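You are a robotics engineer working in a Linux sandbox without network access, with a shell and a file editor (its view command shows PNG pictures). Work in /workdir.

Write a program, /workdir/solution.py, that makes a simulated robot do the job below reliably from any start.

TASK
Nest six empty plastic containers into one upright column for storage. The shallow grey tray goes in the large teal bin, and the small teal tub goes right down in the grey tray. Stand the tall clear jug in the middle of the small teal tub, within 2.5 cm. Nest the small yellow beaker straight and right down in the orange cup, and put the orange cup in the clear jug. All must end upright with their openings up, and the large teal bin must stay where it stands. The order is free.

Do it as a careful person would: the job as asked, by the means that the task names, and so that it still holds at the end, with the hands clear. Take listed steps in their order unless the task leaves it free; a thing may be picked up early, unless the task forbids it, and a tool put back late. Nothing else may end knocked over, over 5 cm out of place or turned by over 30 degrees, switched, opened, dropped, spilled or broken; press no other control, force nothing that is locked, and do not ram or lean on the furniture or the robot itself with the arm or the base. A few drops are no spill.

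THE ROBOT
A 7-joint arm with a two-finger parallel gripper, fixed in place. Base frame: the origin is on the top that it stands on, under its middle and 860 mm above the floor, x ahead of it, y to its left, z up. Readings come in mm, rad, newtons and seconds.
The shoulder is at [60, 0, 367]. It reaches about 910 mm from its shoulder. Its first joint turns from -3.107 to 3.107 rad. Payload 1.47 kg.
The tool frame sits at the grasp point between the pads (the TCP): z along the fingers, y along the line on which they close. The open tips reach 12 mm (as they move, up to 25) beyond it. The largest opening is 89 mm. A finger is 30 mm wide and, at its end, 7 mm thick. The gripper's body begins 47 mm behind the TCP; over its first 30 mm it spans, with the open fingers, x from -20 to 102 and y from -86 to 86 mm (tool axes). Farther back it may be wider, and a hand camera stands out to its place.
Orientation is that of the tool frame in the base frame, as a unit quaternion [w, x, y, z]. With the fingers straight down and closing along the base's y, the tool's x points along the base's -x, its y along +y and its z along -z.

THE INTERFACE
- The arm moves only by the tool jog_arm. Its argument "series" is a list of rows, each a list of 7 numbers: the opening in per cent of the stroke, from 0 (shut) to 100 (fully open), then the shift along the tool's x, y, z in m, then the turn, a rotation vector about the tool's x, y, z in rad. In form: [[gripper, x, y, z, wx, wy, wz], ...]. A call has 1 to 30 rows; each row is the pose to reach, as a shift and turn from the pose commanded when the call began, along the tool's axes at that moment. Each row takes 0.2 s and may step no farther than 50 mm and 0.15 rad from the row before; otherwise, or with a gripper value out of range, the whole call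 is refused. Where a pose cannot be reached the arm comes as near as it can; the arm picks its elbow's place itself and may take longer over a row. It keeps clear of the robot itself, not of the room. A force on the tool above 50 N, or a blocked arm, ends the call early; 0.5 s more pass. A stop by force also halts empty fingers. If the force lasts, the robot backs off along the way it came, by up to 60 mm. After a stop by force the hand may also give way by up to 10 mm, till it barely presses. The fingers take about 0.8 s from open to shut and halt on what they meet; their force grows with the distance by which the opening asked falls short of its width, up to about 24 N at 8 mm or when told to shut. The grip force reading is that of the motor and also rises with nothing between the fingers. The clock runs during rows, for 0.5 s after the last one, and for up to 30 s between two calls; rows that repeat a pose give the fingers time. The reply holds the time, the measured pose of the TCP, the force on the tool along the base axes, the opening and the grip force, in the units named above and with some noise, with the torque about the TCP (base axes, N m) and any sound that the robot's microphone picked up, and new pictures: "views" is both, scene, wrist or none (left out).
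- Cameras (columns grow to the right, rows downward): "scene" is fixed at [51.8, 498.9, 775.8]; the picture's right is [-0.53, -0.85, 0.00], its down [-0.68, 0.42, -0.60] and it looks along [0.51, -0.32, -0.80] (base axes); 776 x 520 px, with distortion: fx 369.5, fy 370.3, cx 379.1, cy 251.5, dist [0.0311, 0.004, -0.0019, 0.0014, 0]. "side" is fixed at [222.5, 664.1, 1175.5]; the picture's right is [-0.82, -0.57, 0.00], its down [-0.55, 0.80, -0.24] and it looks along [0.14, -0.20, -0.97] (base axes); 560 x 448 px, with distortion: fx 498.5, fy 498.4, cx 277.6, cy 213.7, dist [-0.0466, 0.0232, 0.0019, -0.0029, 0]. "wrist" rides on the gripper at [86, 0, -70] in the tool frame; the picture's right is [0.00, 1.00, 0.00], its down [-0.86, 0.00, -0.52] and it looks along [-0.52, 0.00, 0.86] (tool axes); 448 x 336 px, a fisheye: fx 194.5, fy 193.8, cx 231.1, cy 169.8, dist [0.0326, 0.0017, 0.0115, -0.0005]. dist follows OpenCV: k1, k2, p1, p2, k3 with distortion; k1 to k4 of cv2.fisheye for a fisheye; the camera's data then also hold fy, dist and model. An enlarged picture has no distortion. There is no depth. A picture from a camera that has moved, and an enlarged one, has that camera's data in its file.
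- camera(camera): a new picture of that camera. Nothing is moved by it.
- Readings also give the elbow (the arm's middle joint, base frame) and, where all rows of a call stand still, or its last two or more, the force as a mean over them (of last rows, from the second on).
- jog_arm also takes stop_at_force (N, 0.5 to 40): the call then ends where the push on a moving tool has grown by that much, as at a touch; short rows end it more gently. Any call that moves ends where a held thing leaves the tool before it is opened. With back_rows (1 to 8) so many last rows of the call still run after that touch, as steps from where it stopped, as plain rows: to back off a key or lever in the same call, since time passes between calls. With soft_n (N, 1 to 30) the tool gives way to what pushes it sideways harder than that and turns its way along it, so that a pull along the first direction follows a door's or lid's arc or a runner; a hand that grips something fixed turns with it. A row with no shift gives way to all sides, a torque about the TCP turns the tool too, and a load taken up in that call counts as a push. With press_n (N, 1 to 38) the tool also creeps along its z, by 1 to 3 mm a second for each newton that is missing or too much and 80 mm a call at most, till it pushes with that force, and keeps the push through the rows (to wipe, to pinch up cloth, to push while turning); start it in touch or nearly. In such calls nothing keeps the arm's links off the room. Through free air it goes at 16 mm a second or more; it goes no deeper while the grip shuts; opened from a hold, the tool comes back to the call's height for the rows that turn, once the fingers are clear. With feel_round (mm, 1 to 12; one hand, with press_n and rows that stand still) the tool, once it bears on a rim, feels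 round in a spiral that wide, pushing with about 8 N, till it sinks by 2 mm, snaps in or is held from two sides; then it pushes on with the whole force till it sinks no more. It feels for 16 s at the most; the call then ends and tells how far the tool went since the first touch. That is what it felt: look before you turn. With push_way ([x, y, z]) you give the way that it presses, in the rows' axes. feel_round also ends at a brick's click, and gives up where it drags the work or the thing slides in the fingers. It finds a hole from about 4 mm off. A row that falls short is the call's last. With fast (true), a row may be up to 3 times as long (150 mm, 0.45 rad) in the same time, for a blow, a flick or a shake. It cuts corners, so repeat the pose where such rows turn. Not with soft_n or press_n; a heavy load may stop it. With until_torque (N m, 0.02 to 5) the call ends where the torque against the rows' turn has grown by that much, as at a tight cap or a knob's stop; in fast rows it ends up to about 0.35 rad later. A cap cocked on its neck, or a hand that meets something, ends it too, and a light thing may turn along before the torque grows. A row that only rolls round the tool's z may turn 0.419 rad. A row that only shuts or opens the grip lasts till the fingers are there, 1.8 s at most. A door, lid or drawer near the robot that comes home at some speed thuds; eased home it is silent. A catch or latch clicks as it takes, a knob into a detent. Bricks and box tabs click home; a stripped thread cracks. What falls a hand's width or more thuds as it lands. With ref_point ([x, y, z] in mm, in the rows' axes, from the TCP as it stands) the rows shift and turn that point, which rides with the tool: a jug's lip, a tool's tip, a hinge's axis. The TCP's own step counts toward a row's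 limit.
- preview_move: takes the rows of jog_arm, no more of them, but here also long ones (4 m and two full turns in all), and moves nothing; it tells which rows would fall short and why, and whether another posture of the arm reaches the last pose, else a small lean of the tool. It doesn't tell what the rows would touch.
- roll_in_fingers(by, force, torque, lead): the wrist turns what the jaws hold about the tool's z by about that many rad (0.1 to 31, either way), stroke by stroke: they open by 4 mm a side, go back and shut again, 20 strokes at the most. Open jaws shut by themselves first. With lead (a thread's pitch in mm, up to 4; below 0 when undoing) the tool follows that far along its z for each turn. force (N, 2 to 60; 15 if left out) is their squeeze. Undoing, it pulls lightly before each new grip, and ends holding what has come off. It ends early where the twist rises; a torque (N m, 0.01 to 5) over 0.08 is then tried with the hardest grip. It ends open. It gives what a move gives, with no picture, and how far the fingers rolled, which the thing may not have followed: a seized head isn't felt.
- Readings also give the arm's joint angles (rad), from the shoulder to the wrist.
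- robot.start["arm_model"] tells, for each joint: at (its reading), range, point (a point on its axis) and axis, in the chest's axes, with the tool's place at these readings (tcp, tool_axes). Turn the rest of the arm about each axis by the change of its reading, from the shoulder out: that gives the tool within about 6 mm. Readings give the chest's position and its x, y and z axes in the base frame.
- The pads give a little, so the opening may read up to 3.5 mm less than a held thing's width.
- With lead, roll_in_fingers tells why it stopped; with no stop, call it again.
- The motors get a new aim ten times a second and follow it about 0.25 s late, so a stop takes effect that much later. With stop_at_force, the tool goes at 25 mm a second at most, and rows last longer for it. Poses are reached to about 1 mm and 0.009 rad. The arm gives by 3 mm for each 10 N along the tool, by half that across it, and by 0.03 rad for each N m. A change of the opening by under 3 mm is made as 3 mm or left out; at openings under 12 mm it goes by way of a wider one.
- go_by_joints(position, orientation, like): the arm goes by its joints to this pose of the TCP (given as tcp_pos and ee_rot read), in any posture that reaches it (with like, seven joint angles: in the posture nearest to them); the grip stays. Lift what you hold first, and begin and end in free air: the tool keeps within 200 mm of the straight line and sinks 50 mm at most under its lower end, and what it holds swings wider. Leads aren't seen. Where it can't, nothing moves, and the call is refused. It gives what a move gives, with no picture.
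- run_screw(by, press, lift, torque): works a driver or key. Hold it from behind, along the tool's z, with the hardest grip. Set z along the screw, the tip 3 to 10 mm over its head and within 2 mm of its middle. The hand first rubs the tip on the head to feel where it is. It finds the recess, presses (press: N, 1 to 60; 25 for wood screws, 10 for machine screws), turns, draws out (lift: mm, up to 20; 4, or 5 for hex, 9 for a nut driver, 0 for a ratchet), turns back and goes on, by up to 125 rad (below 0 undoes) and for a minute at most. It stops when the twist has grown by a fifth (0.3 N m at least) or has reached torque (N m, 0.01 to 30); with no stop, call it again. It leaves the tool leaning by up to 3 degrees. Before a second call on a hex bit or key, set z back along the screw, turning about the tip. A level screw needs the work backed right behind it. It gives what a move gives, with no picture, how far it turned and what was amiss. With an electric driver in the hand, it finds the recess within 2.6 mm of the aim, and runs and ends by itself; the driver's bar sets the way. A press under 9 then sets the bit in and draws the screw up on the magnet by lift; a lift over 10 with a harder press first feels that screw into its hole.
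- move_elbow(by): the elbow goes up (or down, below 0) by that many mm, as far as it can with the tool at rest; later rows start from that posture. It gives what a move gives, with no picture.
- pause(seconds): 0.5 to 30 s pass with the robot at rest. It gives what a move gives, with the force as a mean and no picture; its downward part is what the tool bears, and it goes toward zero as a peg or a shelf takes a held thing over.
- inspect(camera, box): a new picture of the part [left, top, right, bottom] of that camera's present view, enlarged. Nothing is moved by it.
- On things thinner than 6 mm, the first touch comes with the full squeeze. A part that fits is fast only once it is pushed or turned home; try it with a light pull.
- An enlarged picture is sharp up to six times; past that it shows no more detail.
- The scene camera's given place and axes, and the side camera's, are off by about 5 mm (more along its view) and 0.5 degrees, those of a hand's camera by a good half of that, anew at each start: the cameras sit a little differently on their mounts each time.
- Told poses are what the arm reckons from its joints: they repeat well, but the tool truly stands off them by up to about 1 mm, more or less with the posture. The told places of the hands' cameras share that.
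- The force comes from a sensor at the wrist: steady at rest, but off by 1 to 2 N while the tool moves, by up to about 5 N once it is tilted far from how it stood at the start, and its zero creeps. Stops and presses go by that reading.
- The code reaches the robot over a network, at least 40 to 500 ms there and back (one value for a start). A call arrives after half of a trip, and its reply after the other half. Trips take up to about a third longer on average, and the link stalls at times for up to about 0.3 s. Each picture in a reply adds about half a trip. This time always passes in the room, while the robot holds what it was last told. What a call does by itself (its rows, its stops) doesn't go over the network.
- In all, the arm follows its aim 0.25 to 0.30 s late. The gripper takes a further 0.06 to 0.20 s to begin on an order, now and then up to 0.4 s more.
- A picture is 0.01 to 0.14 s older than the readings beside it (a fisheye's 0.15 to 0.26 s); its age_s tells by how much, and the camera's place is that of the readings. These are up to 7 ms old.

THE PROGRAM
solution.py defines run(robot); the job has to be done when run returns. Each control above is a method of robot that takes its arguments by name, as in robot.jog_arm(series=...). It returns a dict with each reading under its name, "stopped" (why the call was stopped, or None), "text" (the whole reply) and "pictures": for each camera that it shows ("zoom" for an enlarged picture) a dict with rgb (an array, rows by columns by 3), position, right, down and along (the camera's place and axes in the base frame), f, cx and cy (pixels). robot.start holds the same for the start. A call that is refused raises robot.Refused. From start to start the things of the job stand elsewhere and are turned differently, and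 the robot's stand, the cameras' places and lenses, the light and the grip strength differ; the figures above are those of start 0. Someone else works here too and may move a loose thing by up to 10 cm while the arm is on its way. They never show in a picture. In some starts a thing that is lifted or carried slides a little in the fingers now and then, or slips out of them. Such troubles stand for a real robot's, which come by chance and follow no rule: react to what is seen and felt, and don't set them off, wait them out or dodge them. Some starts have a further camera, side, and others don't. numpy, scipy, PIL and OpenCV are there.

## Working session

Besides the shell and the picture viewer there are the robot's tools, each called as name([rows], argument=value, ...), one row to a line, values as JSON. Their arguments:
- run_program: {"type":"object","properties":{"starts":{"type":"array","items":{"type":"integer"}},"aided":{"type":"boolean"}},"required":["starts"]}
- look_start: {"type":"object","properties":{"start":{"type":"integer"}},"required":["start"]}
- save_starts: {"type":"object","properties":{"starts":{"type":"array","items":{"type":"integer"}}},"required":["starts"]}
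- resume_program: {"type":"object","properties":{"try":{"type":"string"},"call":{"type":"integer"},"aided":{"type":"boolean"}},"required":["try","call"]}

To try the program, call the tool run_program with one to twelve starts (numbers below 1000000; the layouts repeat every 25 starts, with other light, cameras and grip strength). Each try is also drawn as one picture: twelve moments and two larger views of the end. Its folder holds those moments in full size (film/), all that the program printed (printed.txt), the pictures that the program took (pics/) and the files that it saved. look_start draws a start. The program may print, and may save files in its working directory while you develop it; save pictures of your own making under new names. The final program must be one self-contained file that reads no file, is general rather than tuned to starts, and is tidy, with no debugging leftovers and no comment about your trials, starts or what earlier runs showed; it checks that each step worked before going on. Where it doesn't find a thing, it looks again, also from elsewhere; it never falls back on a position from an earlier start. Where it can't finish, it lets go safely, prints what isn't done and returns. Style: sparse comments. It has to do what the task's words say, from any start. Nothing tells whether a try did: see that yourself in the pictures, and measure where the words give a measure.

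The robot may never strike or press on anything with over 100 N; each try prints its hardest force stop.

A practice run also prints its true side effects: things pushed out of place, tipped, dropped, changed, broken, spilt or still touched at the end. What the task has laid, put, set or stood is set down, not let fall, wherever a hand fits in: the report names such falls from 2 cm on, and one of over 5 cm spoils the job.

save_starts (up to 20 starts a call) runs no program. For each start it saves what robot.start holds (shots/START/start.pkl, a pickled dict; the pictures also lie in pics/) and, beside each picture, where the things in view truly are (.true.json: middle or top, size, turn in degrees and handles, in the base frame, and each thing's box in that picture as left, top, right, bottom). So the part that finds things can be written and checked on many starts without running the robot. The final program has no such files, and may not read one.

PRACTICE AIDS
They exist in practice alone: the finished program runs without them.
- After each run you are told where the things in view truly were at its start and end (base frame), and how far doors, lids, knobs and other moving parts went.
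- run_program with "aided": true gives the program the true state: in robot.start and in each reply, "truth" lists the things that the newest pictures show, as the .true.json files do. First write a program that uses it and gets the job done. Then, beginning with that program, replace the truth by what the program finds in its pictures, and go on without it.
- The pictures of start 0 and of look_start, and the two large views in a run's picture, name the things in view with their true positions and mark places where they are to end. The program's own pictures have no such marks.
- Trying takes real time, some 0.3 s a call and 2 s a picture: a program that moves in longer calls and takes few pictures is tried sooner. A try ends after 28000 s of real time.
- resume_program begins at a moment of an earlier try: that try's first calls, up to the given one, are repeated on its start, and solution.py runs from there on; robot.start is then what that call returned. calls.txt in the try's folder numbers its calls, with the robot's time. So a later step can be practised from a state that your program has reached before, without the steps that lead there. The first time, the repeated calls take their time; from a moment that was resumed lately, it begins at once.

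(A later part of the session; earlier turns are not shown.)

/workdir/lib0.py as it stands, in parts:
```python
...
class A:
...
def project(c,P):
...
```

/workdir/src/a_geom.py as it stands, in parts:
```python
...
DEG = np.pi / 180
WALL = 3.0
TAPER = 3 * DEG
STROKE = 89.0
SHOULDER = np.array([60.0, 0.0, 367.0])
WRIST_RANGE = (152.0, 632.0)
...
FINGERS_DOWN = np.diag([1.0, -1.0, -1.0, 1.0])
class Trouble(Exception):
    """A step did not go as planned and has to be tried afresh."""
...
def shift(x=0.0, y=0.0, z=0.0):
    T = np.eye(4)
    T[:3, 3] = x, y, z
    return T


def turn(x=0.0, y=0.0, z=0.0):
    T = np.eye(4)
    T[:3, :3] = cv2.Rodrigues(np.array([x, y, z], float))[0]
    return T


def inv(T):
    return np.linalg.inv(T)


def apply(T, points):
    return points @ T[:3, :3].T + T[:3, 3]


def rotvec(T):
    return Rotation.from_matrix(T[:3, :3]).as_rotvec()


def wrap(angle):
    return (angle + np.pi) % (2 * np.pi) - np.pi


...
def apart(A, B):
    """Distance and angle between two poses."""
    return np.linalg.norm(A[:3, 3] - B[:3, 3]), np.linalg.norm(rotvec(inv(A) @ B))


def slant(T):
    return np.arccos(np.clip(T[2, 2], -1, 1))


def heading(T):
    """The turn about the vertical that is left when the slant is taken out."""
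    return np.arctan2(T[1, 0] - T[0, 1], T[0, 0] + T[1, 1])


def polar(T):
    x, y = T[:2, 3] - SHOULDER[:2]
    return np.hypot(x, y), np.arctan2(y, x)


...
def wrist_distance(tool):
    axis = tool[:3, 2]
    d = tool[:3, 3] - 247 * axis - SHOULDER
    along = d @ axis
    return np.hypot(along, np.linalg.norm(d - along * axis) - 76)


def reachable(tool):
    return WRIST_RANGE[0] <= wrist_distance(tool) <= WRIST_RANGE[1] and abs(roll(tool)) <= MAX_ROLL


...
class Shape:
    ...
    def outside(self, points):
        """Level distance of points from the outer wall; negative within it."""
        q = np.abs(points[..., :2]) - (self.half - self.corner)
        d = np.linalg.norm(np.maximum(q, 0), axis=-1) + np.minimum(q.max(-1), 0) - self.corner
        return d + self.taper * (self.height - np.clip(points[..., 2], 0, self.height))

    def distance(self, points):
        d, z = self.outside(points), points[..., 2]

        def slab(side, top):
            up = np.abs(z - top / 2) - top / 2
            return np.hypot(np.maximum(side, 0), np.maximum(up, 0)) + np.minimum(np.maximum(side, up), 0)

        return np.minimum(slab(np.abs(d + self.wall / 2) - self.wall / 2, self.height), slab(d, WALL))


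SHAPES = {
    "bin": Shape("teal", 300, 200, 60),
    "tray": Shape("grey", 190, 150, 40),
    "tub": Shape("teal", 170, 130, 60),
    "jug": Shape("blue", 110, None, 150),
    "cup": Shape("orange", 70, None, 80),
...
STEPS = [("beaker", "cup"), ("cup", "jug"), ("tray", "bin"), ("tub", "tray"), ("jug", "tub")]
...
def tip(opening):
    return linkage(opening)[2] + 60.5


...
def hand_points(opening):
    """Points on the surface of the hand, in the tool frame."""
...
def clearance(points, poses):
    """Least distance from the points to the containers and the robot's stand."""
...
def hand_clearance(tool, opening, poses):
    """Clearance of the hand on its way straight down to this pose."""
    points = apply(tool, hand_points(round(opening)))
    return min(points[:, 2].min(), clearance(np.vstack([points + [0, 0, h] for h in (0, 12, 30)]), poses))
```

```bash
cd /workdir; df -h . | tail -1; cat > src/b_plan.py <<'E'

# ---------------------------------------------------------------- planning

class Grip:
    """A way to take a container: the tool's pose as it shuts, and its pose in the container's frame."""

    def __init__(self, tool, hold, cost):
        self.tool, self.hold, self.cost = tool, hold, cost


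# Per container: the opening to approach with, the widths of a good grip, and the opening to let go with.
JAWS = {
    "beaker": (78, (54, 62), 65),
    "cup": (27, (5, 17), 18),
    "jug": (32, (1.5, 9), 16),
    "tub": (30, (1.5, 5.5), 12),
    "tray": (36, (1.5, 5.5), 12),
}
DEPTH = {"beaker": 10.0, "cup": 14.0, "jug": 32.0, "tub": 20.0, "tray": 27.0}
TILTS = np.array([0, 4, -4, 8, -8, 14, -14, 21, -21, 28, -28, 35, -35]) * DEG
TURNS = np.arange(0, 360, 15) * DEG


def fingers(depth, tilt, width, flip=0):
    """The tool with its tips this far below a rim, tilted about the line on which they close."""
    return shift(z=-depth) @ turn(y=tilt) @ turn(z=flip * np.pi) @ FINGERS_DOWN @ shift(z=-tip(width))


def strain(tool):
    if not reachable(tool):
        return np.inf
    d = wrist_distance(tool)
    return 0.5 * (roll(tool) / (90 * DEG)) ** 2 + (max(0, d - 615) / 17) ** 2 + (max(0, 165 - d) / 20) ** 2


def crowding(gap, wanted):
    return np.inf if gap < 0.3 else 12 * (max(0, wanted - gap) / wanted) ** 2


def grips(name, T):
    shape, depth = SHAPES[name], DEPTH[name]
    if name == "beaker":
        for tilt in TILTS:
            hold = shift(z=shape.height) @ fingers(depth, tilt, 58)
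            for yaw in TURNS:
                yield Grip(T @ turn(z=yaw) @ hold, hold, (tilt / (8 * DEG)) ** 2)
    elif shape.round:
        radius = 28.5 if name == "cup" else shape.corner - 3
        for tilt, flip in product(TILTS, (0, 1)):
            hold = shift(0, -radius, shape.height) @ turn(x=TAPER) @ fingers(depth, tilt, 5, flip)
            for yaw in TURNS:
                yield Grip(T @ turn(z=yaw) @ hold, hold, (tilt / ((5 if name == "cup" else 12) * DEG)) ** 2)
    else:
        # A leaning hand tips the box up on its near edge as it shuts, which adds reach.
        for k, s, flip, tilt, lean in product(range(4), (0, 15, -15, 30, -30, 45, -45), (0, 1), TILTS[::2].tolist()
                                              + (-TILTS[2::2]).tolist(), np.arange(0, 31, 5) * DEG):
            foot = turn(z=k * np.pi / 2) @ shift(s, shape.half[1 - k % 2] - WALL / 2)
            deep = depth - 15 * np.sin(abs(tilt)) * (0.3 if name == "tray" else 0.6)
            upright = shift(z=shape.height) @ fingers(deep, tilt, WALL, flip)
            tipped = shift(y=(deep / 2 - shape.height) * np.sin(lean)) @ turn(x=-lean)
            cost = (s / 25) ** 2 + (tilt / (16 * DEG)) ** 2 + (lean / (12 * DEG)) ** 2
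            yield Grip(T @ foot @ tipped @ upright, foot @ upright, cost)


def lowest_in_jug(hold):
    """The lowest pose of the held cup in the jug's frame, leaning so that the hand follows it in."""
    points = np.vstack([SHAPES["cup"].surface, apply(hold, hand_points(JAWS["cup"][2]))])
    points = points[points[:, 2] < 200]
    jug, options = SHAPES["jug"], []
    for lean, side in product((8, 10, 12), range(-4, 8)):
        T = shift(0, side, 80) @ turn(x=-lean * DEG) @ shift(z=-40)
        placed, drop = apply(T, points), 0
        while (gap := jug.distance(placed - [0, 0, drop + 1]).min()) > 1.2:
            drop += max(1, int(gap - 1.2))
        options.append((drop, -abs(side - 3), shift(z=-drop) @ T))
    return max(options, key=lambda option: option[:2])[2]


def seats(name, into, hold, poses):
    """Poses in which the held container may be let go, each with a cost."""
    floor = poses[into] @ shift(z=WALL)
    if name == "tray":
        for u, v, flip in product(range(-42, 43, 7), (0, 6, -6, 12, -12), (0, np.pi)):
            T = floor @ shift(u, v) @ turn(z=flip)
            yield T, (u / 40) ** 2 + (v / 9) ** 2 + max(0, polar(T)[0] - 680) / 20
    elif name == "tub":
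        for flip in (0, np.pi):
            yield floor @ turn(z=flip), 0.0
    else:
        inner = shift(z=WALL)
        if name == "cup":
            inner = lowest_in_jug(hold)
        elif name == "beaker":
            lowest = apply(hold, hand_points(58))[:, 2].min()
            inner = shift(z=max(WALL, SHAPES["cup"].height - lowest))
        for yaw in TURNS:
            yield poses[into] @ turn(z=yaw) @ inner, 0.0


def best_seat(name, into, hold, poses, near=None):
    """The cheapest seat, as (cost, pose of the container); near favours a tool pose close to that one."""
    snug = name in ("cup", "beaker")
    others = {n: T for n, T in poses.items() if n != name and not (snug and n == into)}
    ranked = []
    for T, cost in seats(name, into, hold, poses):
        cost += strain(T @ hold) + strain(shift(z=70) @ T @ hold)
        if near is not None:
            cost += 0.3 * (roll(T @ hold) - roll(near)) ** 2
        ranked.append((cost, T))
    best = (np.inf, None)
    for cost, T in sorted(ranked, key=lambda entry: entry[0]):
        if cost >= best[0]:
            break
        cost += crowding(hand_clearance(T @ hold, JAWS[name][2], others), 14 if snug else 8)
        if cost < best[0]:
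            best = (cost, T)
    return best


def best_grip(name, into, poses, failed):
    """The cheapest grip that also lets the container be seated; failed ones are avoided."""
    others = {n: T for n, T in poses.items() if n != name and not holds(name, n, poses)}
    ranked = []
    for grip in grips(name, poses[name]):
        grip.cost += strain(grip.tool)
        if grip.cost < np.inf:
            near = [apart(grip.tool, tool) for tool in failed]
            grip.cost += 6 * sum(d < 25 and angle < 0.4 for d, angle in near)
            ranked.append(grip)
    best, best_cost, seat_costs = None, np.inf, {}
    for grip in sorted(ranked, key=lambda g: g.cost):
        if grip.cost >= best_cost:
            break
        cost = grip.cost + crowding(hand_clearance(grip.tool, JAWS[name][0], others), 14)
        cost += crowding(hand_clearance(grip.tool, JAWS[name][0], {name: poses[name]}), 5)
        if cost >= best_cost:
            continue
        key = grip.hold.round(3).tobytes()
        if key not in seat_costs:
            seat_costs[key] = best_seat(name, into, grip.hold, poses)[0]
        if cost + seat_costs[key] < best_cost:
            best, best_cost = grip, cost + seat_costs[key]
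    return best


def holds(outer, inner, poses):
    """Whether one container stands within another, directly or not."""
    if outer == inner or outer not in poses or inner not in poses:
        return False
    local = (inv(poses[outer]) @ poses[inner])[:3, 3]
    return SHAPES[inner].span < SHAPES[outer].span and SHAPES[outer].outside(local) < -15 and -8 < local[2] < 40


def route(start, start_roll, goal, height):
    """Three legs, up, across and down, that swing round the base at no less than this height."""
    def parts(T, rolled):
        r, azimuth = polar(T)
        level = T @ FINGERS_DOWN
        swing = rotvec(turn(z=-heading(level)) @ level)
        return np.array([r, azimuth, T[2, 3], rolled, swing[0], swing[1]])

    def build(r, azimuth, z, rolled, sx, sy):
        out = np.array([np.cos(azimuth), np.sin(azimuth), 0])
        T = turn(z=azimuth + rolled) @ turn(sx, sy) @ FINGERS_DOWN
        T[:3, 3] = SHOULDER * [1, 1, 0] + r * out + [0, 0, z]
        for _ in range(100):
            d = wrist_distance(T)
            if WRIST_RANGE[0] - 3 <= d <= WRIST_RANGE[1] + 3:
                break
            T[:3, 3] += out * (2 if d < WRIST_RANGE[0] else -2)
        return T

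    a, b = parts(start, start_roll), parts(goal, roll(goal))
    over_a, over_b = a.copy(), b.copy()
    over_a[2], over_b[2] = max(a[2], height), max(b[2], height)
    legs = []
    for p, q in ((a, over_a), (over_a, over_b), (over_b, b)):
        size = np.abs((q - p) * [1, max(p[0], q[0]), 1, 150, 250, 250]).max()
        if size > 0.01:
            legs.append([build(*(p + (q - p) * t)) for t in np.linspace(0, 1, int(size / 20) + 2)[1:]])
    return legs


def safe_route(start, start_roll, goal, points, poses, least_height=0.0):
    """The lowest route on which these points, which ride with the tool, stay clear."""
    def gap(T):
        placed = apply(T, points)
        return min(clearance(placed, poses), placed[:, 2].min() - 5)

    wanted = min(25.0, gap(start) - 2, gap(goal) - 2)
    lowest = max(least_height, min(start[2, 3], goal[2, 3]))
    for height in np.arange(lowest, 480, 15):
        legs = route(start, start_roll, goal, height)
        way = [T for leg in legs for T in leg]
        if all(gap(T) >= (wanted if min(level_gap(T, start), level_gap(T, goal)) < 30 else 25) for T in way):
            return legs
    raise Trouble("there is no clear way")


def level_gap(A, B):
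    return np.linalg.norm((A - B)[:2, 3]) + 100 * apart(A, B)[1]


def viewpoint(name, T, poses, rolled=0.0, further=0.0):
    """A tool pose from which the hand's camera sees the container's rim from above, past the fingers."""
    shape = SHAPES[name]
    rim = apply(T, np.array([0, 0, shape.height]))
    out = turn(z=polar(T)[1])
    size = shape.span + further
    options = []
    for distance in (max(210, 2.6 * size) + extra for extra in (0, 40, 80, 140)):
        spread = np.arctan(size / distance)
        for tilt, aside in product(np.arange(-30, 46, 5) * DEG, np.arange(4, 37, 4) * DEG):
            tool = out @ turn(y=-tilt) @ turn(z=rolled) @ FINGERS_DOWN
            sight = tool[:3, :3] @ [-np.sin(aside), 0, np.cos(aside)]
            tool[:3, 3] = rim - distance * sight - tool[:3, :3] @ [86, 0, -70]
            cost = (np.arccos(-sight[2]) / (15 * DEG)) ** 2 + distance / 60 + (tilt / (30 * DEG)) ** 2
            cost += (max(0, aside + spread - 38 * DEG) + 3 * max(0, spread - aside - 15 * DEG)) / (4 * DEG)
            options.append((cost + strain(tool), tool))
    for cost, tool in sorted(options, key=lambda option: option[0]):
        if cost < np.inf and tool[2, 3] > 195 and hand_clearance(tool, STROKE, poses) > 30:
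            return tool
    raise Trouble(f"the {name} cannot be viewed")

E
cat > src/d_arm.py <<'E'

# ---------------------------------------------------------------- the arm

class Dropped(Trouble):
    """The held container left the fingers."""


class Arm:
    def __init__(self, robot):
        self.robot = robot
        self.reading = robot.start
        self.aim = self.pose
        self.opening = STROKE
        self.holding = False

    @property
    def pose(self):
        w, x, y, z = self.reading["ee_rot"]
        T = shift(*self.reading["tcp_pos"])
        T[:3, :3] = Rotation.from_quat([x, y, z, w]).as_matrix()
        return T

    @property
    def width(self):
        return self.reading["gripper_width"]

    @property
    def roll(self):
        """The hand's roll, on the side of the last joint's stop where that joint is now."""
        last = self.reading["joint angles"][6]
        return wrap(roll(self.aim) + last) - last

    def send(self, poses, **options):
        """Runs through the poses, one a row; returns why the arm stopped early, if it did."""
        for first in range(0, len(poses), 30):
            part, back = poses[first:first + 30], inv(self.aim)
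            rows = [[100 * self.opening / STROKE, *((back @ T)[:3, 3] / 1000), *rotvec(back @ T)] for T in part]
            self.reading = self.robot.jog_arm(series=np.array(rows).tolist(), **options)
            stopped = self.reading["stopped"]
            # Rows count from the commanded pose, which is only known through the measured one.
            off, angle = apart(part[-1], self.pose)
            self.aim = blend(part[-1], self.pose, 1 if stopped or off > 4 or angle > 0.04 else 0.3)
            if self.holding and (self.width < 1 or "left the tool" in (stopped or "")):
                raise Dropped("it slipped out of the fingers")
            if stopped:
                return stopped
        return None

    def follow(self, legs, step=40.0):
        """Follows each leg with a soft start and stop, at up to step mm a row."""
        rows, here = [], self.aim
        for leg in legs:
            way = [here] + leg
            lengths = [max(d / step, angle / (0.0033 * step), 1e-6) for d, angle in map(apart, way, way[1:])]
            marks = np.concatenate([[0], np.cumsum(lengths)])
            speeds = [0.25, 0.6] + [1.0] * max(0, int(np.ceil(marks[-1] - 1.7))) + [0.6, 0.25]
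            for s in np.cumsum(speeds) / sum(speeds) * marks[-1]:
                k = min(np.searchsorted(marks, s, "right"), len(way) - 1) - 1
                rows.append(blend(way[k], way[k + 1], (s - marks[k]) / lengths[k]))
            here = leg[-1]
        stopped = self.send(rows + [here])
        if stopped:
            raise Trouble(stopped)
        off, angle = apart(here, self.pose)
        if off > 5 or angle > 0.05:
            raise Trouble("the arm fell short")

    def move(self, goal, step=25.0):
        self.follow([[goal]], step)

    def feel(self, goal, step=4.0, force=4.0):
        """Goes straight to the goal, unless it touches something first; returns whether it did."""
        off, angle = apart(self.aim, goal)
        count = int(max(off / step, angle / 0.03)) + 1
        way = [blend(self.aim, goal, k / count) for k in range(1, count + 1)]
        return self.send(way, stop_at_force=force) is not None

    def jaws(self, opening):
        self.opening = float(np.clip(opening, 0, STROKE))
        self.send([self.aim] * 2)


def blend(A, B, t):
    T = A @ turn(*(t * rotvec(inv(A) @ B)))
    T[:3, 3] = (1 - t) * A[:3, 3] + t * B[:3, 3]
    return T

E
cat > src/x_aided.py <<'E'

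import pickle, traceback
TRUE={'bin':'room caddy','tray':'lotion tray','tub':'capsule tub','jug':'litre jug','cup':'measuring cup','beaker':'small beaker'}
from lib_project import project
class Job:
    def __init__(s,robot):
        s.robot=robot; s.arm=Arm(robot); s.poses={}; s.truth={}; s.log=[]; s.hold=None; s.held=None; s.failed=[]
        s.take(robot.start)
        s.poses={n:s.true(n) for n in SHAPES}
    def take(s,o):
        for t in o.get('truth') or []:
            if 'size' in t: s.truth[t['name']]=t
    def true(s,n):
        t=s.truth[TRUE[n]]; return shift(*t['centre'])@turn(z=t['yaw']*DEG)@shift(z=-t['size'][2]/2)
    def snap(s,tag,cam='wrist',box=None):
        o=s.robot.camera(camera=cam) if box is None else s.robot.inspect(camera=cam,box=box)
        s.take(o); c=list(o['pictures'].values())[0]
        meta={k:v for k,v in c.items() if k!='rgb'}
        s.log.append(dict(tag=tag,cam=cam,meta=meta,png=cv2.imencode('.png',c['rgb'])[1],truth=o.get('truth'),tool=s.arm.pose,width=s.arm.width,poses=dict(s.poses),held=s.held,hold=s.hold))
        return c
    def say(s,*a): print('%.0f'%s.arm.reading['time'],*a)
    def tr(s,n):
        t=s.truth[TRUE[n]]; return '%s %s y%d t%d'%(n,t['centre'],t['yaw'],t['tilt'])
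    def travel(s,goal,least=0):
        pts=hand_points(round(s.arm.width)); ob=dict(s.poses)
        if s.held:
            pts=np.vstack([pts,apply(inv(s.hold),SHAPES[s.held].surface)])
            ob={n:T for n,T in ob.items() if n not in s.load}
        s.arm.follow(safe_route(s.arm.aim,s.arm.roll,goal,pts,ob,least),32 if s.held else 42)
    def zoom(s,n,tag):
        c=dict(s.robot.start['pictures']['wrist']); T=s.arm.pose; D=T@inv(Arm(s.robot).pose)
        c['position']=apply(D,c['position'])
        for k in('right','down','along'): c[k]=D[:3,:3]@c[k]
        uv=project(c,apply(s.poses[n],SHAPES[n].surface)); lo=uv.min(0)-18; hi=uv.max(0)+18
        s.snap(tag,box=[int(max(0,lo[0])),int(max(0,lo[1])),int(min(448,hi[0])),int(min(336,hi[1]))])
    def refresh(s,n,tag):
        T=s.true(n); d=np.linalg.norm((T-s.poses[n])[:2,3]); s.poses[n]=T
        if d>5: s.say('MOVED',n,'%.0f'%d,tag,s.tr(n))
        return d
    def look(s,n,rolled=0):
        for _ in range(3):
            s.arm.opening=STROKE
            s.travel(viewpoint(n,s.poses[n],s.poses,rolled),200); s.zoom(n,'look '+n)
            if s.refresh(n,'look')<15: return
    def nest(s,name,into):
        s.look(into); s.look(name); arm=s.arm
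        g=best_grip(name,into,s.poses,s.failed)
        if g is None: raise Trouble('no grip')
        s.say(name,'grip cost %.1f roll %.0f slant %.0f wd %.0f'%(g.cost,roll(g.tool)/DEG,slant(g.tool@FINGERS_DOWN)/DEG,wrist_distance(g.tool)),np.round(g.hold[:3,3]),'holdslant %.0f'%(slant(g.hold@FINGERS_DOWN)/DEG))
        arm.opening=JAWS[name][0]
        s.travel(shift(z=DEPTH[name]+22)@g.tool,190); s.snap('hover '+name)
        if s.refresh(name,'hover')>4: arm.move(shift(z=80)@arm.aim); raise Trouble('moved')
        if arm.feel(g.tool,5): s.failed.append(g.tool); arm.move(shift(z=80)@arm.aim); raise Trouble('touch on the way down')
        arm.jaws(0); s.say('shut',arm.width,arm.reading['wrist_force'],arm.reading['torque'])
        if not JAWS[name][1][0]<arm.width<JAWS[name][1][1]:
            arm.jaws(JAWS[name][0]); arm.move(shift(z=80)@arm.aim); raise Trouble('bad width')
        s.load=[name]+[n for n in s.poses if holds(name,n,s.poses)]
        s.held=name; s.hold=g.hold; arm.holding=True
        arm.move(shift(z=25)@arm.aim,12); s.snap('lifted '+name); s.inhand(name)
        for k in range(4):
            cost,T=best_seat(name,into,s.hold,s.poses,arm.aim)
            if T is None: raise Trouble('no seat')
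            low=apply(T,SHAPES[name].surface)[:,2].min()
            top=max(apply(s.poses[n],np.array([0,0,SHAPES[n].height]))[2] for n in s.poses if n==into or holds(n,into,s.poses))
            up=top+14-low
            s.travel(shift(z=up)@T@s.hold); s.snap('over '+name); s.snap('over '+name,'scene')
            if s.inhand(name)<2.5 and s.refresh(into,'over')<3: break
        s.say('seat cost %.1f roll %.0f wd %.0f'%(cost,roll(T@s.hold)/DEG,wrist_distance(T@s.hold)),np.round((inv(s.poses[into])@T)[:3,3]))
        goal=T@s.hold
        hit=arm.feel(shift(z=8)@goal,5)
        if not hit: hit=arm.feel(shift(z=-5)@goal,2,3)
        s.snap('down '+name); s.say('down',hit,np.round((arm.pose-goal)[:3,3],1),arm.reading['wrist_force'],arm.width,s.tr(name),s.tr(into))
        arm.holding=False; s.held=None
        arm.jaws(max(JAWS[name][2],arm.width+5)); s.snap('open '+name); s.say('open',arm.reading['wrist_force'],s.tr(name))
        arm.move(shift(z=25)@arm.aim,8); arm.move(shift(z=60)@arm.aim)
        s.snap('left '+name); s.say('left',s.tr(name),s.tr(into))
        for n in s.load+[into]: s.poses[n]=s.true(n)
    def inhand(s,name):
        h=SHAPES[name].height/2
        d=(inv(s.arm.pose)@s.true(name)@shift(z=h)-inv(s.hold)@shift(z=h))[:3,3]
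        s.say('  inhand',np.round(d,1),s.arm.width,s.tr(name))
        s.hold=s.hold@shift(*-d); return np.linalg.norm(d)
def run(robot):
    j=Job(robot)
    try:
        az=polar(j.poses['tub'])[1]+0.1
        for r,z,tl in ((380,450,5),(600,430,25)):
            T=shift(60,0,0)@turn(z=az)@shift(r,0,z)@turn(y=-tl*DEG)@FINGERS_DOWN
            j.travel(T); j.snap('survey')
        j.snap('survey','scene')
        for r in (-1.4,1.4): j.look('cup',r)
        for name,into in STEPS:
            for k in range(3):
                try: j.nest(name,into); break
                except Trouble as e:
                    j.snap('trouble'); j.snap('trouble','scene'); j.say('TROUBLE',name,e,j.arm.reading['tcp_pos'],j.arm.width,j.tr(name))
                    j.arm.holding=False; j.held=None; j.arm.move(shift(z=40)@j.arm.aim)
                    j.snap('trouble','scene'); j.say('   then',j.tr(name))
                    j.poses={n:j.true(n) for n in SHAPES}
                    if j.truth[TRUE[name]]['tilt']>8 or j.poses[name][2,3]<-20: return
        j.look('tub'); j.look('jug'); j.snap('end','scene')
    except Exception: traceback.print_exc(file=__import__('sys').stdout)
    finally: pickle.dump(j.log,open('log.pkl','wb'))
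E
cat > build_aided.sh <<'E'
cd /workdir; (cat src/a_geom.py src/b_plan.py src/d_arm.py; sed -n '/^def project/,/^def zoom/p' lib0.py | sed '$d'; grep -v lib_project src/x_aided.py) > solution.py
E
sh build_aided.sh; cat > plantest.py <<'E'
import solution as S, pickle, json, glob, time, sys, numpy as np
from solution import *
TRUE={'bin':'room caddy','tray':'lotion tray','tub':'capsule tub','jug':'litre jug','cup':'measuring cup','beaker':'small beaker'}
for s in range(25):
    T={}
    for f in glob.glob(f'shots/{s}/pics/*.true.json'):
        for t in json.load(open(f))['things']: T[t['name']]=t
    poses={n:shift(*T[m]['centre'][:2])@turn(z=T[m]['yaw']*DEG) for n,m in TRUE.items()}
    out='%2d'%s; t0=time.time()
    for name,into in STEPS:
        viewpoint(name,poses[name],poses); viewpoint(into,poses[into],poses)
        g=best_grip(name,into,poses,[])
        if g is None: out+=' NONE '+name; break
        c,Tt=best_seat(name,into,g.hold,poses,g.tool)
        oth={n:P for n,P in poses.items() if n!=name and not holds(name,n,poses)}
        out+=' | %s c%.0f+%.0f sl%.0f/%.0f r%.0f gap%.0f'%(name[:3],g.cost,c,slant(g.tool@FINGERS_DOWN)/DEG,slant(g.hold@FINGERS_DOWN)/DEG,roll(g.tool)/DEG,hand_clearance(g.tool,JAWS[name][0],oth))
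        load=[n for n in poses if holds(name,n,poses)]
        if name in('beaker','cup'): Tt=poses[into]@shift(z=3)
        for n in load: poses[n]=Tt@inv(poses[name])@poses[n]
        poses[name]=Tt
    print(out,'%.1fs'%(time.time()-t0))
E
python3 plantest.py
```

```text
/dev/vda        252G  1.6G   80G   2% /
 0 | bea c0+0 sl4/4 r1 gap59 | cup c0+0 sl3/3 r-6 gap41 | tra c5+6 sl14/14 r-9 gap11 | tub c1+8 sl0/0 r-90 gap40 | jug c0+0 sl5/5 r-2 gap60 4.3s
 1 | bea c0+0 sl4/4 r-2 gap60 | cup c0+0 sl3/3 r5 gap15 | tra c2+1 sl6/4 r111 gap10 | tub c0+6 sl0/0 r81 gap40 | jug c0+0 sl3/3 r-1 gap60 3.8s
 2 | bea c0+0 sl0/0 r-32 gap17 | cup c0+0 sl3/3 r0 gap60 | tra c5+3 sl14/14 r2 gap11 | tub c0+6 sl0/0 r-1 gap40 | jug c0+0 sl3/3 r4 gap60 5.3s
 3 | bea c1+0 sl4/4 r-16 gap19 | cup c0+0 sl3/3 r-3 gap60 | tra c4+4 sl13/8 r106 gap7 | tub c0+9 sl0/0 r-90 gap40 | jug c0+1 sl5/5 r3 gap60 5.3s
 4 | bea c0+0 sl0/0 r6 gap46 | cup c0+0 sl3/3 r2 gap42 | tra c2+4 sl13/8 r108 gap6 | tub c0+7 sl0/0 r-20 gap36 | jug c0+0 sl5/5 r-3 gap60 4.4s
 5 | bea c0+0 sl0/0 r26 gap24 | cup c0+0 sl3/3 r3 gap22 | tra c6+9 sl21/21 r4 gap9 | tub c0+7 sl0/0 r-33 gap22 | jug c1+0 sl14/14 r7 gap60 4.7s
 6 | bea c7+0 sl21/21 r-3 gap20 | cup c0+0 sl3/3 r2 gap60 | tra c4+4 sl20/0 r-94 gap4 | tub c0+6 sl0/0 r-62 gap40 | jug c0+0 sl3/3 r-3 gap60 4.0s
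 7 | bea c1+0 sl8/8 r-6 gap22 | cup c0+0 sl3/3 r-6 gap57 | tra c4+1 sl15/0 r101 gap6 | tub c0+6 sl0/0 r79 gap40 | jug c0+0 sl3/3 r-1 gap60 3.7s
 8 | bea c0+0 sl0/0 r-4 gap32 | cup c0+0 sl3/3 r-2 gap42 | tra c6+6 sl21/21 r9 gap9 | tub c0+6 sl0/0 r6 gap40 | jug c0+0 sl3/3 r5 gap60 4.5s
 9 | bea c0+0 sl4/4 r-3 gap60 | cup c0+0 sl3/3 r-1 gap60 | tra c4+2 sl22/21 r36 gap7 | tub c0+6 sl0/0 r-26 gap40 | jug c0+0 sl3/3 r-0 gap60 3.3s
10 | bea c3+0 sl14/14 r-3 gap38 | cup c0+0 sl3/3 r-0 gap37 | tra c3+5 sl21/21 r32 gap9 | tub c0+7 sl0/0 r30 gap40 | jug c0+1 sl9/9 r-6 gap60 5.3s
11 | bea c1+0 sl8/8 r-4 gap30 | cup c0+0 sl3/3 r4 gap60 | tra c1+2 sl8/8 r-32 gap12 | tub c0+6 sl0/0 r7 gap40 | jug c0+0 sl3/3 r2 gap60 3.8s
12 | bea c0+0 sl0/0 r-4 gap28 | cup c0+0 sl3/3 r4 gap60 | tra c4+1 sl17/8 r103 gap5 | tub c0+6 sl0/0 r-24 gap40 | jug c0+0 sl3/3 r-4 gap60 3.6s
13 | bea c0+0 sl0/0 r-36 gap31 | cup c0+0 sl3/3 r2 gap60 | tra c4+2 sl28/28 r-34 gap8 | tub c1+7 sl0/0 r92 gap40 | jug c0+0 sl3/3 r-2 gap60 3.8s
14 | bea c1+0 sl4/4 r42 gap36 | cup c0+0 sl3/3 r3 gap30 | tra c4+1 sl21/21 r43 gap9 | tub c0+6 sl0/0 r-76 gap40 | jug c0+0 sl3/3 r-1 gap60 3.6s
15 | bea c0+0 sl0/0 r-47 gap14 | cup c0+0 sl3/3 r-6 gap41 | tra c6+6 sl21/21 r-1 gap9 | tub c0+6 sl0/0 r10 gap40 | jug c0+0 sl3/3 r-5 gap60 4.1s
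16 | bea c1+0 sl8/8 r-3 gap49 | cup c0+0 sl3/3 r0 gap60 | tra c3+2 sl21/21 r3 gap9 | tub c0+6 sl0/0 r14 gap40 | jug c0+0 sl3/3 r5 gap60 3.8s
17 | bea c0+0 sl0/0 r4 gap55 | cup c0+0 sl3/3 r1 gap45 | tra c3+4 sl16/4 r99 gap2 | tub c0+8 sl0/0 r6 gap40 | jug c0+0 sl5/5 r-7 gap60 3.9s
18 | bea c0+0 sl4/4 r-2 gap27 | cup c0+0 sl3/3 r-1 gap24 | tra c4+1 sl15/14 r126 gap9 | tub c0+6 sl0/0 r11 gap40 | jug c0+0 sl3/3 r-1 gap60 3.4s
19 | bea c0+0 sl4/4 r0 gap22 | cup c0+0 sl3/3 r4 gap60 | tra c2+1 sl14/14 r20 gap11 | tub c0+6 sl0/0 r-69 gap40 | jug c0+0 sl3/3 r3 gap60 3.4s
20 | bea c1+0 sl8/8 r2 gap43 | cup c0+0 sl3/3 r-3 gap23 | tra c3+2 sl21/21 r31 gap9 | tub c0+6 sl0/0 r34 gap40 | jug c0+0 sl3/3 r-0 gap60 3.2s
21 | bea c0+0 sl0/0 r3 gap16 | cup c0+0 sl3/3 r-7 gap48 | tra c2+5 sl21/21 r-7 gap9 | tub c0+8 sl0/0 r-83 gap40 | jug c0+0 sl9/9 r7 gap60 4.8s
22 | bea c1+0 sl8/8 r-4 gap38 | cup c0+0 sl3/3 r3 gap60 | tra c1+1 sl6/4 r81 gap10 | tub c0+6 sl0/0 r-68 gap40 | jug c0+0 sl3/3 r2 gap60 3.2s
23 | bea c3+0 sl14/14 r5 gap60 | cup c0+0 sl3/3 r-1 gap16 | tra c1+1 sl0/0 r95 gap13 | tub c0+6 sl0/0 r-71 gap40 | jug c0+0 sl3/3 r-1 gap60 3.6s
24 | bea c0+0 sl0/0 r4 gap20 | cup c0+0 sl3/3 r-3 gap60 | tra c5+4 sl28/28 r-31 gap8 | tub c0+7 sl0/0 r-8 gap40 | jug c0+0 sl3/3 r-0 gap60 3.4s
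```

```bash
cd /workdir; sed -i 's/return min(points\[:, 2\].min(), clearance(np.vstack/return min(4 * (points[:, 2].min() - 3), clearance(np.vstack/' src/a_geom.py; sh build_aided.sh
```

```text
(no output)
```

run_program(starts=[1,6], aided=true)

```text
start 1: the program ran to its end; ended at 203 s after 119 calls; force stops 0; side effects: none; picture: runs/007_start1/film.png
truly, at the start (base frame, mm): lotion tray middle [879.0, -53.0, 20.0], turned -164.0 degrees; room caddy middle [700.0, 200.0, 30.0], turned 180.0 degrees; capsule tub middle [638.0, -20.0, 30.0], turned 78.0 degrees; litre jug middle [420.0, 60.0, 75.0], turned 180.0 degrees; small beaker middle [267.0, -46.0, 35.0], turned 15.0 degrees; measuring cup middle [440.0, -104.0, 40.0], turned 114.0 degrees
truly, at the end (base frame, mm): lotion tray middle [701.0, 200.0, 24.0], turned 180.0 degrees; room caddy middle [700.0, 200.0, 30.0], turned 180.0 degrees; capsule tub middle [702.0, 200.0, 38.0], turned 0.0 degrees; litre jug middle [703.0, 199.0, 87.0], turned -165.0 degrees; small beaker middle [707.0, 197.0, 55.0], turned 50.0 degrees; measuring cup middle [707.0, 198.0, 56.0], turned 157.0 degrees; open wax tin middle [480.0, 230.0, 7.0], turned 180.0 degrees; hand towel middle [719.0, 470.0, 3.0], its own corners [[932.0, 620.0, 3.0], [511.0, 604.0, 3.0], [511.0, 328.0, 3.0], [932.0, 344.0, 3.0]], 100% lying open; table scale tare button middle [385.0, 434.0, 19.0], slid to -0.0 (shut 0.0, open 2.0); face cloth middle [288.0, 227.0, 3.0], its own corners [[381.0, 337.0, 3.0], [184.0, 322.0, 3.0], [198.0, 124.0, 3.0], [395.0, 139.0, 3.0]], 100% lying open
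truly, parts that move: table scale tare button slides from 0 (shut) to 2 (open) mm: -0 at the start, -0 to -0 on the way, -0 at the end
seat cost 0.0 roll -6 wd 337 [-0. -0. 20.]
45 down True [ 0.6 -0.4  1.4] [0.0, 0.1, 0.6] 58.3 beaker [441.0, -104.0, 56.0] y9 t0 cup [440.0, -104.0, 40.0] y114 t0
47 open [0.2, 0.1, 0.2] beaker [439.0, -103.0, 39.0] y11 t0
51 left beaker [439.0, -103.0, 39.0] y11 t0 cup [440.0, -103.0, 40.0] y115 t0
57 cup grip cost 0.0 roll -1 slant 3 wd 318 [  0. -29.  90.] holdslant 3
68 shut 11.9 [0.6, 0.1, 0.5] [0.02, 0.06, 0.0]
70   inhand [-0.4 -0.1  0.6] 11.5 cup [440.0, -103.0, 64.0] y116 t1
75   inhand [-0.6  1.4  0.2] 11.2 cup [419.0, 62.0, 208.0] y138 t11
75 seat cost 0.0 roll -7 wd 293 [ 0.  4. 24.]
84 down False [ 0.3  0.4 -4.6] [0.2, 0.2, 0.0] 11.2 cup [421.0, 64.0, 58.0] y138 t11 jug [420.0, 60.0, 75.0] y-180 t0
86 open [0.6, -0.3, 3.7] cup [424.0, 59.0, 45.0] y142 t1
90 left cup [423.0, 60.0, 44.0] y142 t0 jug [420.0, 63.0, 75.0] y180 t0
98 tray grip cost 1.6 roll 112 slant 11 wd 619 [94. -2. 37.] holdslant 4
109 shut 2.9 [0.3, -0.4, 0.3] [-0.06, 0.21, 0.0]
111   inhand [ 0.7 -0.1  0.1] 2.9 tray [878.0, -52.0, 60.0] y-164 t9
116   inhand [-0.5 -0.  -0.2] 2.9 tray [700.0, 200.0, 94.0] y-180 t0
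116 seat cost 0.8 roll 70 wd 519 [0. 0. 3.]
122 down True [0.5 0.2 0.1] [-0.1, -0.1, -0.3] 2.9 tray [701.0, 200.0, 24.0] y180 t0 bin [700.0, 200.0, 30.0] y180 t0
124 open [0.2, 0.2, 0.1] tray [701.0, 200.0, 24.0] y180 t0
128 left tray [701.0, 200.0, 24.0] y180 t0 bin [700.0, 200.0, 30.0] y180 t0
135 tub grip cost 0.4 roll 81 slant 0 wd 568 [ -0. -64.  64.] holdslant 0
147 shut 2.9 [0.4, -0.2, 0.3] [-0.04, 0.05, 0.04]
149   inhand [-0.7  0.6 -0.2] 2.9 tub [639.0, -20.0, 55.0] y78 t0
155   inhand [ 0.6 -0.4  0.7] 2.9 tub [702.0, 200.0, 103.0] y0 t1
155 seat cost 6.7 roll -12 wd 582 [0. 0. 3.]
160 down True [0.9 0.4 0.4] [0.6, 0.1, 0.0] 2.9 tub [702.0, 200.0, 38.0] y0 t0 tray [701.0, 200.0, 24.0] y180 t0
162 open [0.3, 0.3, 0.0] tub [702.0, 200.0, 38.0] y0 t0
166 left tub [702.0, 200.0, 38.0] y0 t0 tray [701.0, 200.0, 24.0] y180 t0
172 jug grip cost 0.0 roll -2 slant 3 wd 285 [  0. -52. 142.] holdslant 3
179 shut 2.9 [0.6, 0.2, 0.1] [-0.09, 0.07, 0.0]
181   inhand [0.  1.2 0.3] 2.9 jug [420.0, 62.0, 100.0] y-180 t0
187   inhand [ 0.2 -0.2 -0.8] 2.9 jug [702.0, 200.0, 159.0] y-165 t0
187 seat cost 0.0 roll 2 wd 598 [0. 0. 3.]
192 down True [ 0.1 -0.4  1.6] [0.2, 0.3, -1.3] 2.9 jug [702.0, 199.0, 87.0] y-165 t0 tub [702.0, 200.0, 38.0] y0 t0
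194 open [0.1, 0.1, 0.1] jug [703.0, 199.0, 87.0] y-165 t0
198 left jug [703.0, 199.0, 87.0] y-165 t0 tub [702.0, 200.0, 38.0] y0 t0

start 6: the program ran to its end; ended at 216 s after 132 calls; force stops 0; side effects: none; picture: runs/007_start6/film.png
truly, at the start (base frame, mm): lotion tray middle [907.0, -74.0, 20.0], turned 81.0 degrees; room caddy middle [764.0, 193.0, 30.0], turned 7.0 degrees; capsule tub middle [591.0, -75.0, 30.0], turned -73.0 degrees; litre jug middle [374.0, 28.0, 75.0], turned 98.0 degrees; small beaker middle [187.0, -28.0, 35.0], turned -16.0 degrees; measuring cup middle [289.0, -100.0, 40.0], turned -178.0 degrees; face cloth middle [288.0, 227.0, 3.0], its own corners [[381.0, 337.0, 3.0], [184.0, 322.0, 3.0], [198.0, 124.0, 3.0], [395.0, 139.0, 3.0]], 100% lying open; open wax tin middle [480.0, 230.0, 7.0], turned 180.0 degrees
truly, at the end (base frame, mm): lotion tray middle [764.0, 193.0, 24.0], turned 7.0 degrees; room caddy middle [764.0, 193.0, 30.0], turned 7.0 degrees; capsule tub middle [763.0, 194.0, 38.0], turned 7.0 degrees; litre jug middle [764.0, 196.0, 87.0], turned 99.0 degrees; small beaker middle [767.0, 192.0, 55.0], turned -1.0 degrees; measuring cup middle [767.0, 192.0, 56.0], turned -143.0 degrees; open wax tin middle [480.0, 230.0, 7.0], turned 180.0 degrees; hand towel middle [719.0, 470.0, 3.0], its own corners [[932.0, 620.0, 3.0], [511.0, 604.0, 3.0], [511.0, 328.0, 3.0], [932.0, 344.0, 3.0]], 100% lying open
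truly, parts that move: table scale tare button slides from 0 (shut) to 2 (open) mm: -0 at the start, -0 to -0 on the way, -0 at the end
p [287.0, -103.0, 40.0] y-179 t0
53 cup grip cost 0.0 roll 2 slant 3 wd 176 [  0. -29.  90.] holdslant 3
64 shut 11.5 [-0.5, 0.3, -0.2] [-0.06, -0.04, 0.01]
66   inhand [ 0.4  0.5 -0.3] 11.5 cup [287.0, -104.0, 65.0] y-179 t0
72   inhand [-0.5  0.5  0.3] 11.5 cup [373.0, 30.0, 208.0] y-142 t11
72 seat cost 0.0 roll 6 wd 239 [-4.  0. 25.]
81 down True [ 0.2  0.4 -5. ] [-0.3, 0.2, -0.7] 11.5 cup [374.0, 31.0, 59.0] y-142 t11 jug [374.0, 28.0, 75.0] y98 t0
82 open [0.1, 0.4, 1.8] cup [376.0, 25.0, 44.0] y-143 t0
86 left cup [376.0, 25.0, 44.0] y-143 t0 jug [374.0, 28.0, 75.0] y99 t0
94 tray grip cost 6.6 roll 2 slant 35 wd 626 [-94.  44.  35.] holdslant 35
103 shut 2.9 [0.4, 0.2, -0.4] [-0.01, -0.07, -0.07]
104   inhand [-0.2 -0.   0.4] 3.2 tray [907.0, -74.0, 45.0] y81 t0
110   inhand [-0.  -0.8 -1.3] 3.2 tray [764.0, 194.0, 95.0] y7 t1
110 seat cost 6.7 roll -103 wd 628 [0. 0. 3.]
116 down True [ 0.6 -0.   1. ] [0.3, 0.0, -0.2] 2.9 tray [764.0, 193.0, 24.0] y7 t0 bin [764.0, 193.0, 30.0] y7 t0
117 open [-0.1, 0.2, -0.5] tray [764.0, 193.0, 24.0] y7 t0
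121 left tray [764.0, 193.0, 24.0] y7 t0 bin [764.0, 193.0, 30.0] y7 t0
129 tub grip cost 0.0 roll 16 slant 0 wd 434 [-84.   0.  64.] holdslant 0
140 shut 2.9 [0.1, 0.0, -0.4] [0.01, -0.07, 0.01]
142 TROUBLE tub it slipped out of the fingers [566.9, 4.8, 89.2] 0.0 tub [591.0, -75.0, 30.0] y-73 t0
144    then tub [591.0, -75.0, 30.0] y-73 t0
150 tub grip cost 0.0 roll 16 slant 0 wd 434 [-84.   0.  64.] holdslant 0
160 shut 2.9 [0.1, -0.1, 0.3] [-0.01, 0.16, 0.01]
162   inhand [ 0.   0.1 -0. ] 2.9 tub [590.0, -75.0, 55.0] y-73 t1
168   inhand [-1.5  0.5 -0.5] 2.9 tub [764.0, 192.0, 105.0] y7 t0
168 seat cost 6.8 roll 80 wd 573 [0. 0. 3.]
173 down True [0.4 0.1 0.9] [0.2, 0.1, -0.4] 2.9 tub [764.0, 194.0, 38.0] y7 t0 tray [764.0, 193.0, 24.0] y7 t0
174 open [0.1, 0.1, -0.2] tub [763.0, 194.0, 38.0] y7 t0
178 left tub [763.0, 194.0, 38.0] y7 t0 tray [764.0, 193.0, 24.0] y7 t0
186 jug grip cost 0.1 roll -2 slant 5 wd 215 [ -2. -52. 142.] holdslant 5
193 shut 4.0 [-0.2, -0.6, -0.2] [0.01, -0.03, 0.0]
195   inhand [-0.9  2.   1.5] 4.0 jug [372.0, 26.0, 99.0] y101 t1
201   inhand [-0.9  0.6 -0.6] 4.0 jug [761.0, 194.0, 157.0] y100 t1
201 seat cost 0.2 roll -20 wd 615 [0. 0. 3.]
206 down True [0.3 0.4 0.1] [0.1, -0.1, -0.1] 4.0 jug [764.0, 196.0, 87.0] y99 t0 tub [763.0, 194.0, 38.0] y7 t0
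208 open [0.1, -0.1, -0.4] jug [764.0, 196.0, 87.0] y99 t0
212 left jug [764.0, 196.0, 87.0] y99 t0 tub [763.0, 194.0, 38.0] y7 t0
```

View /workdir/runs/007_start6/film.png

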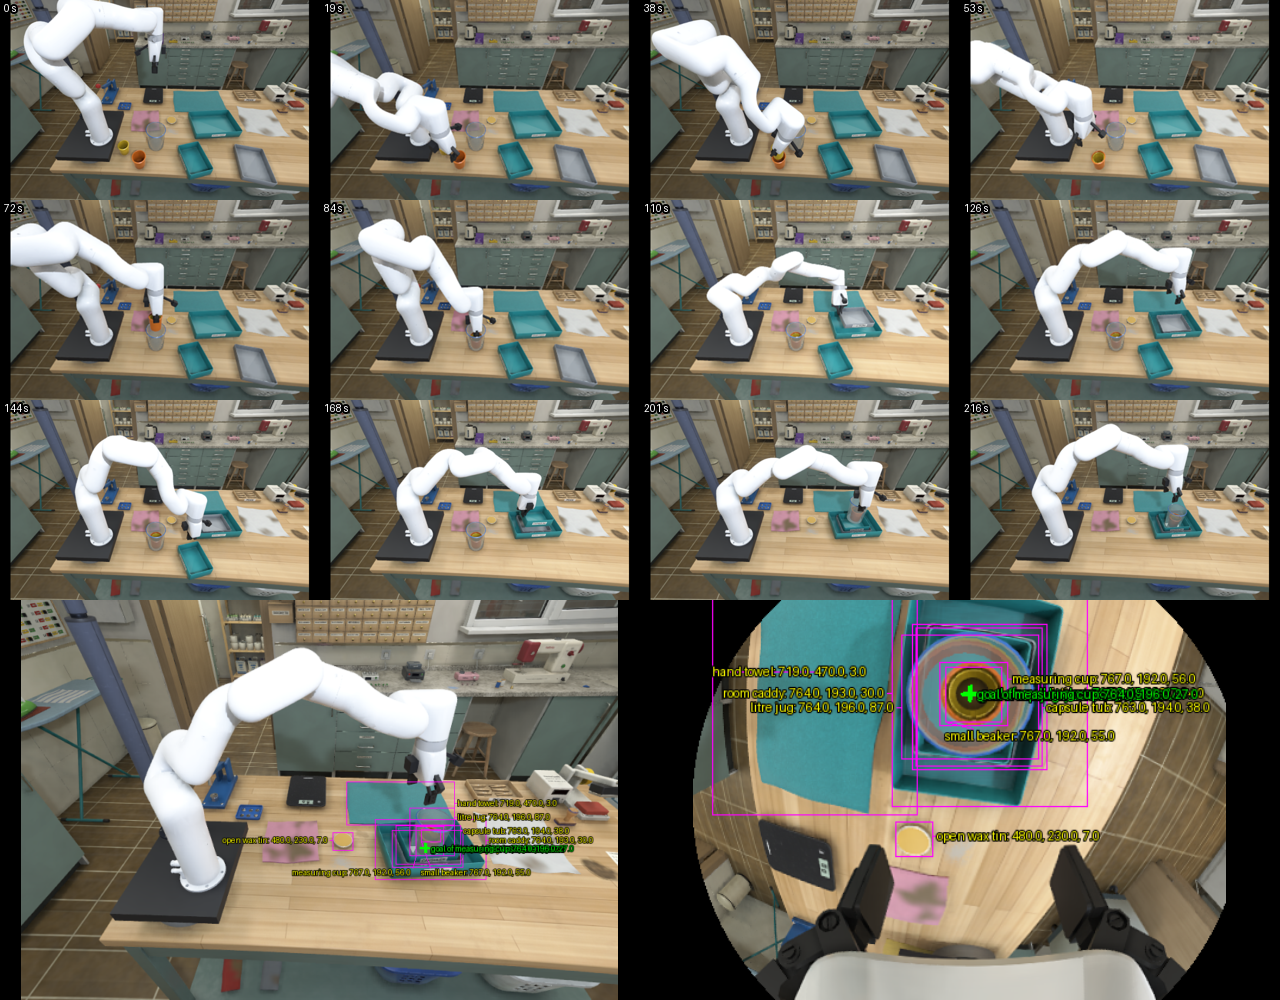

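```bash
cd /workdir; head -12 runs/007_start6/printed.txt; python3 - <<'E'
import re
p='/workdir/src/x_aided.py'; s=open(p).read()
s=s.replace("def say(s,*a): print('%.0f'%s.arm.reading['time'],*a)","def say(s,*a):\n        print('%.0f'%s.arm.reading['time'],*a,file=open('say.txt','a'))\n        if a[0] in('TROUBLE','MOVED','   then'): print('%.0f'%s.arm.reading['time'],*a)")
open(p,'w').write(s)
p='/workdir/src/a_geom.py'; s=open(p).read()
s=s.replace("WALL = 3.0\n","WALL = 3.0\nFLOOR = 4.0\n").replace("slab(d, WALL))","slab(d, FLOOR))")
open(p,'w').write(s)
p='/workdir/src/b_plan.py'; s=open(p).read()
s=s.replace("shift(z=WALL)","shift(z=FLOOR)").replace("max(WALL, SHAPES","max(FLOOR, SHAPES")
open(p,'w').write(s)
E
sh build_aided.sh
```

```text
24 beaker grip cost 7.0 roll -3 slant 21 wd 158 [ 7.  0. 79.] holdslant 21
31 shut 56.9 [-0.1, 0.3, 0.4] [-0.06, -0.03, 0.02]
33   inhand [ 0.2 -0.4 -0. ] 56.9 beaker [187.0, -28.0, 60.0] y-16 t0
37   inhand [-0.2  0.5 -0.5] 56.9 beaker [289.0, -100.0, 129.0] y-28 t0
37 seat cost 0.0 roll -4 wd 275 [-0.  0. 25.]
42 down True [-0.   0.1  1.2] [0.1, -0.3, -0.4] 56.9 beaker [289.0, -100.0, 61.0] y-28 t0 cup [289.0, -100.0, 40.0] y-178 t0
44 open [0.0, -0.2, -0.4] beaker [287.0, -103.0, 39.0] y-32 t0
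48 left beaker [287.0, -103.0, 39.0] y-32 t0 cup [287.0, -103.0, 40.0] y-179 t0
53 cup grip cost 0.0 roll 2 slant 3 wd 176 [  0. -29.  90.] holdslant 3
64 shut 11.5 [-0.5, 0.3, -0.2] [-0.06, -0.04, 0.01]
66   inhand [ 0.4  0.5 -0.3] 11.5 cup [287.0, -104.0, 65.0] y-179 t0
72   inhand [-0.5  0.5  0.3] 11.5 cup [373.0, 30.0, 208.0] y-142 t11
```

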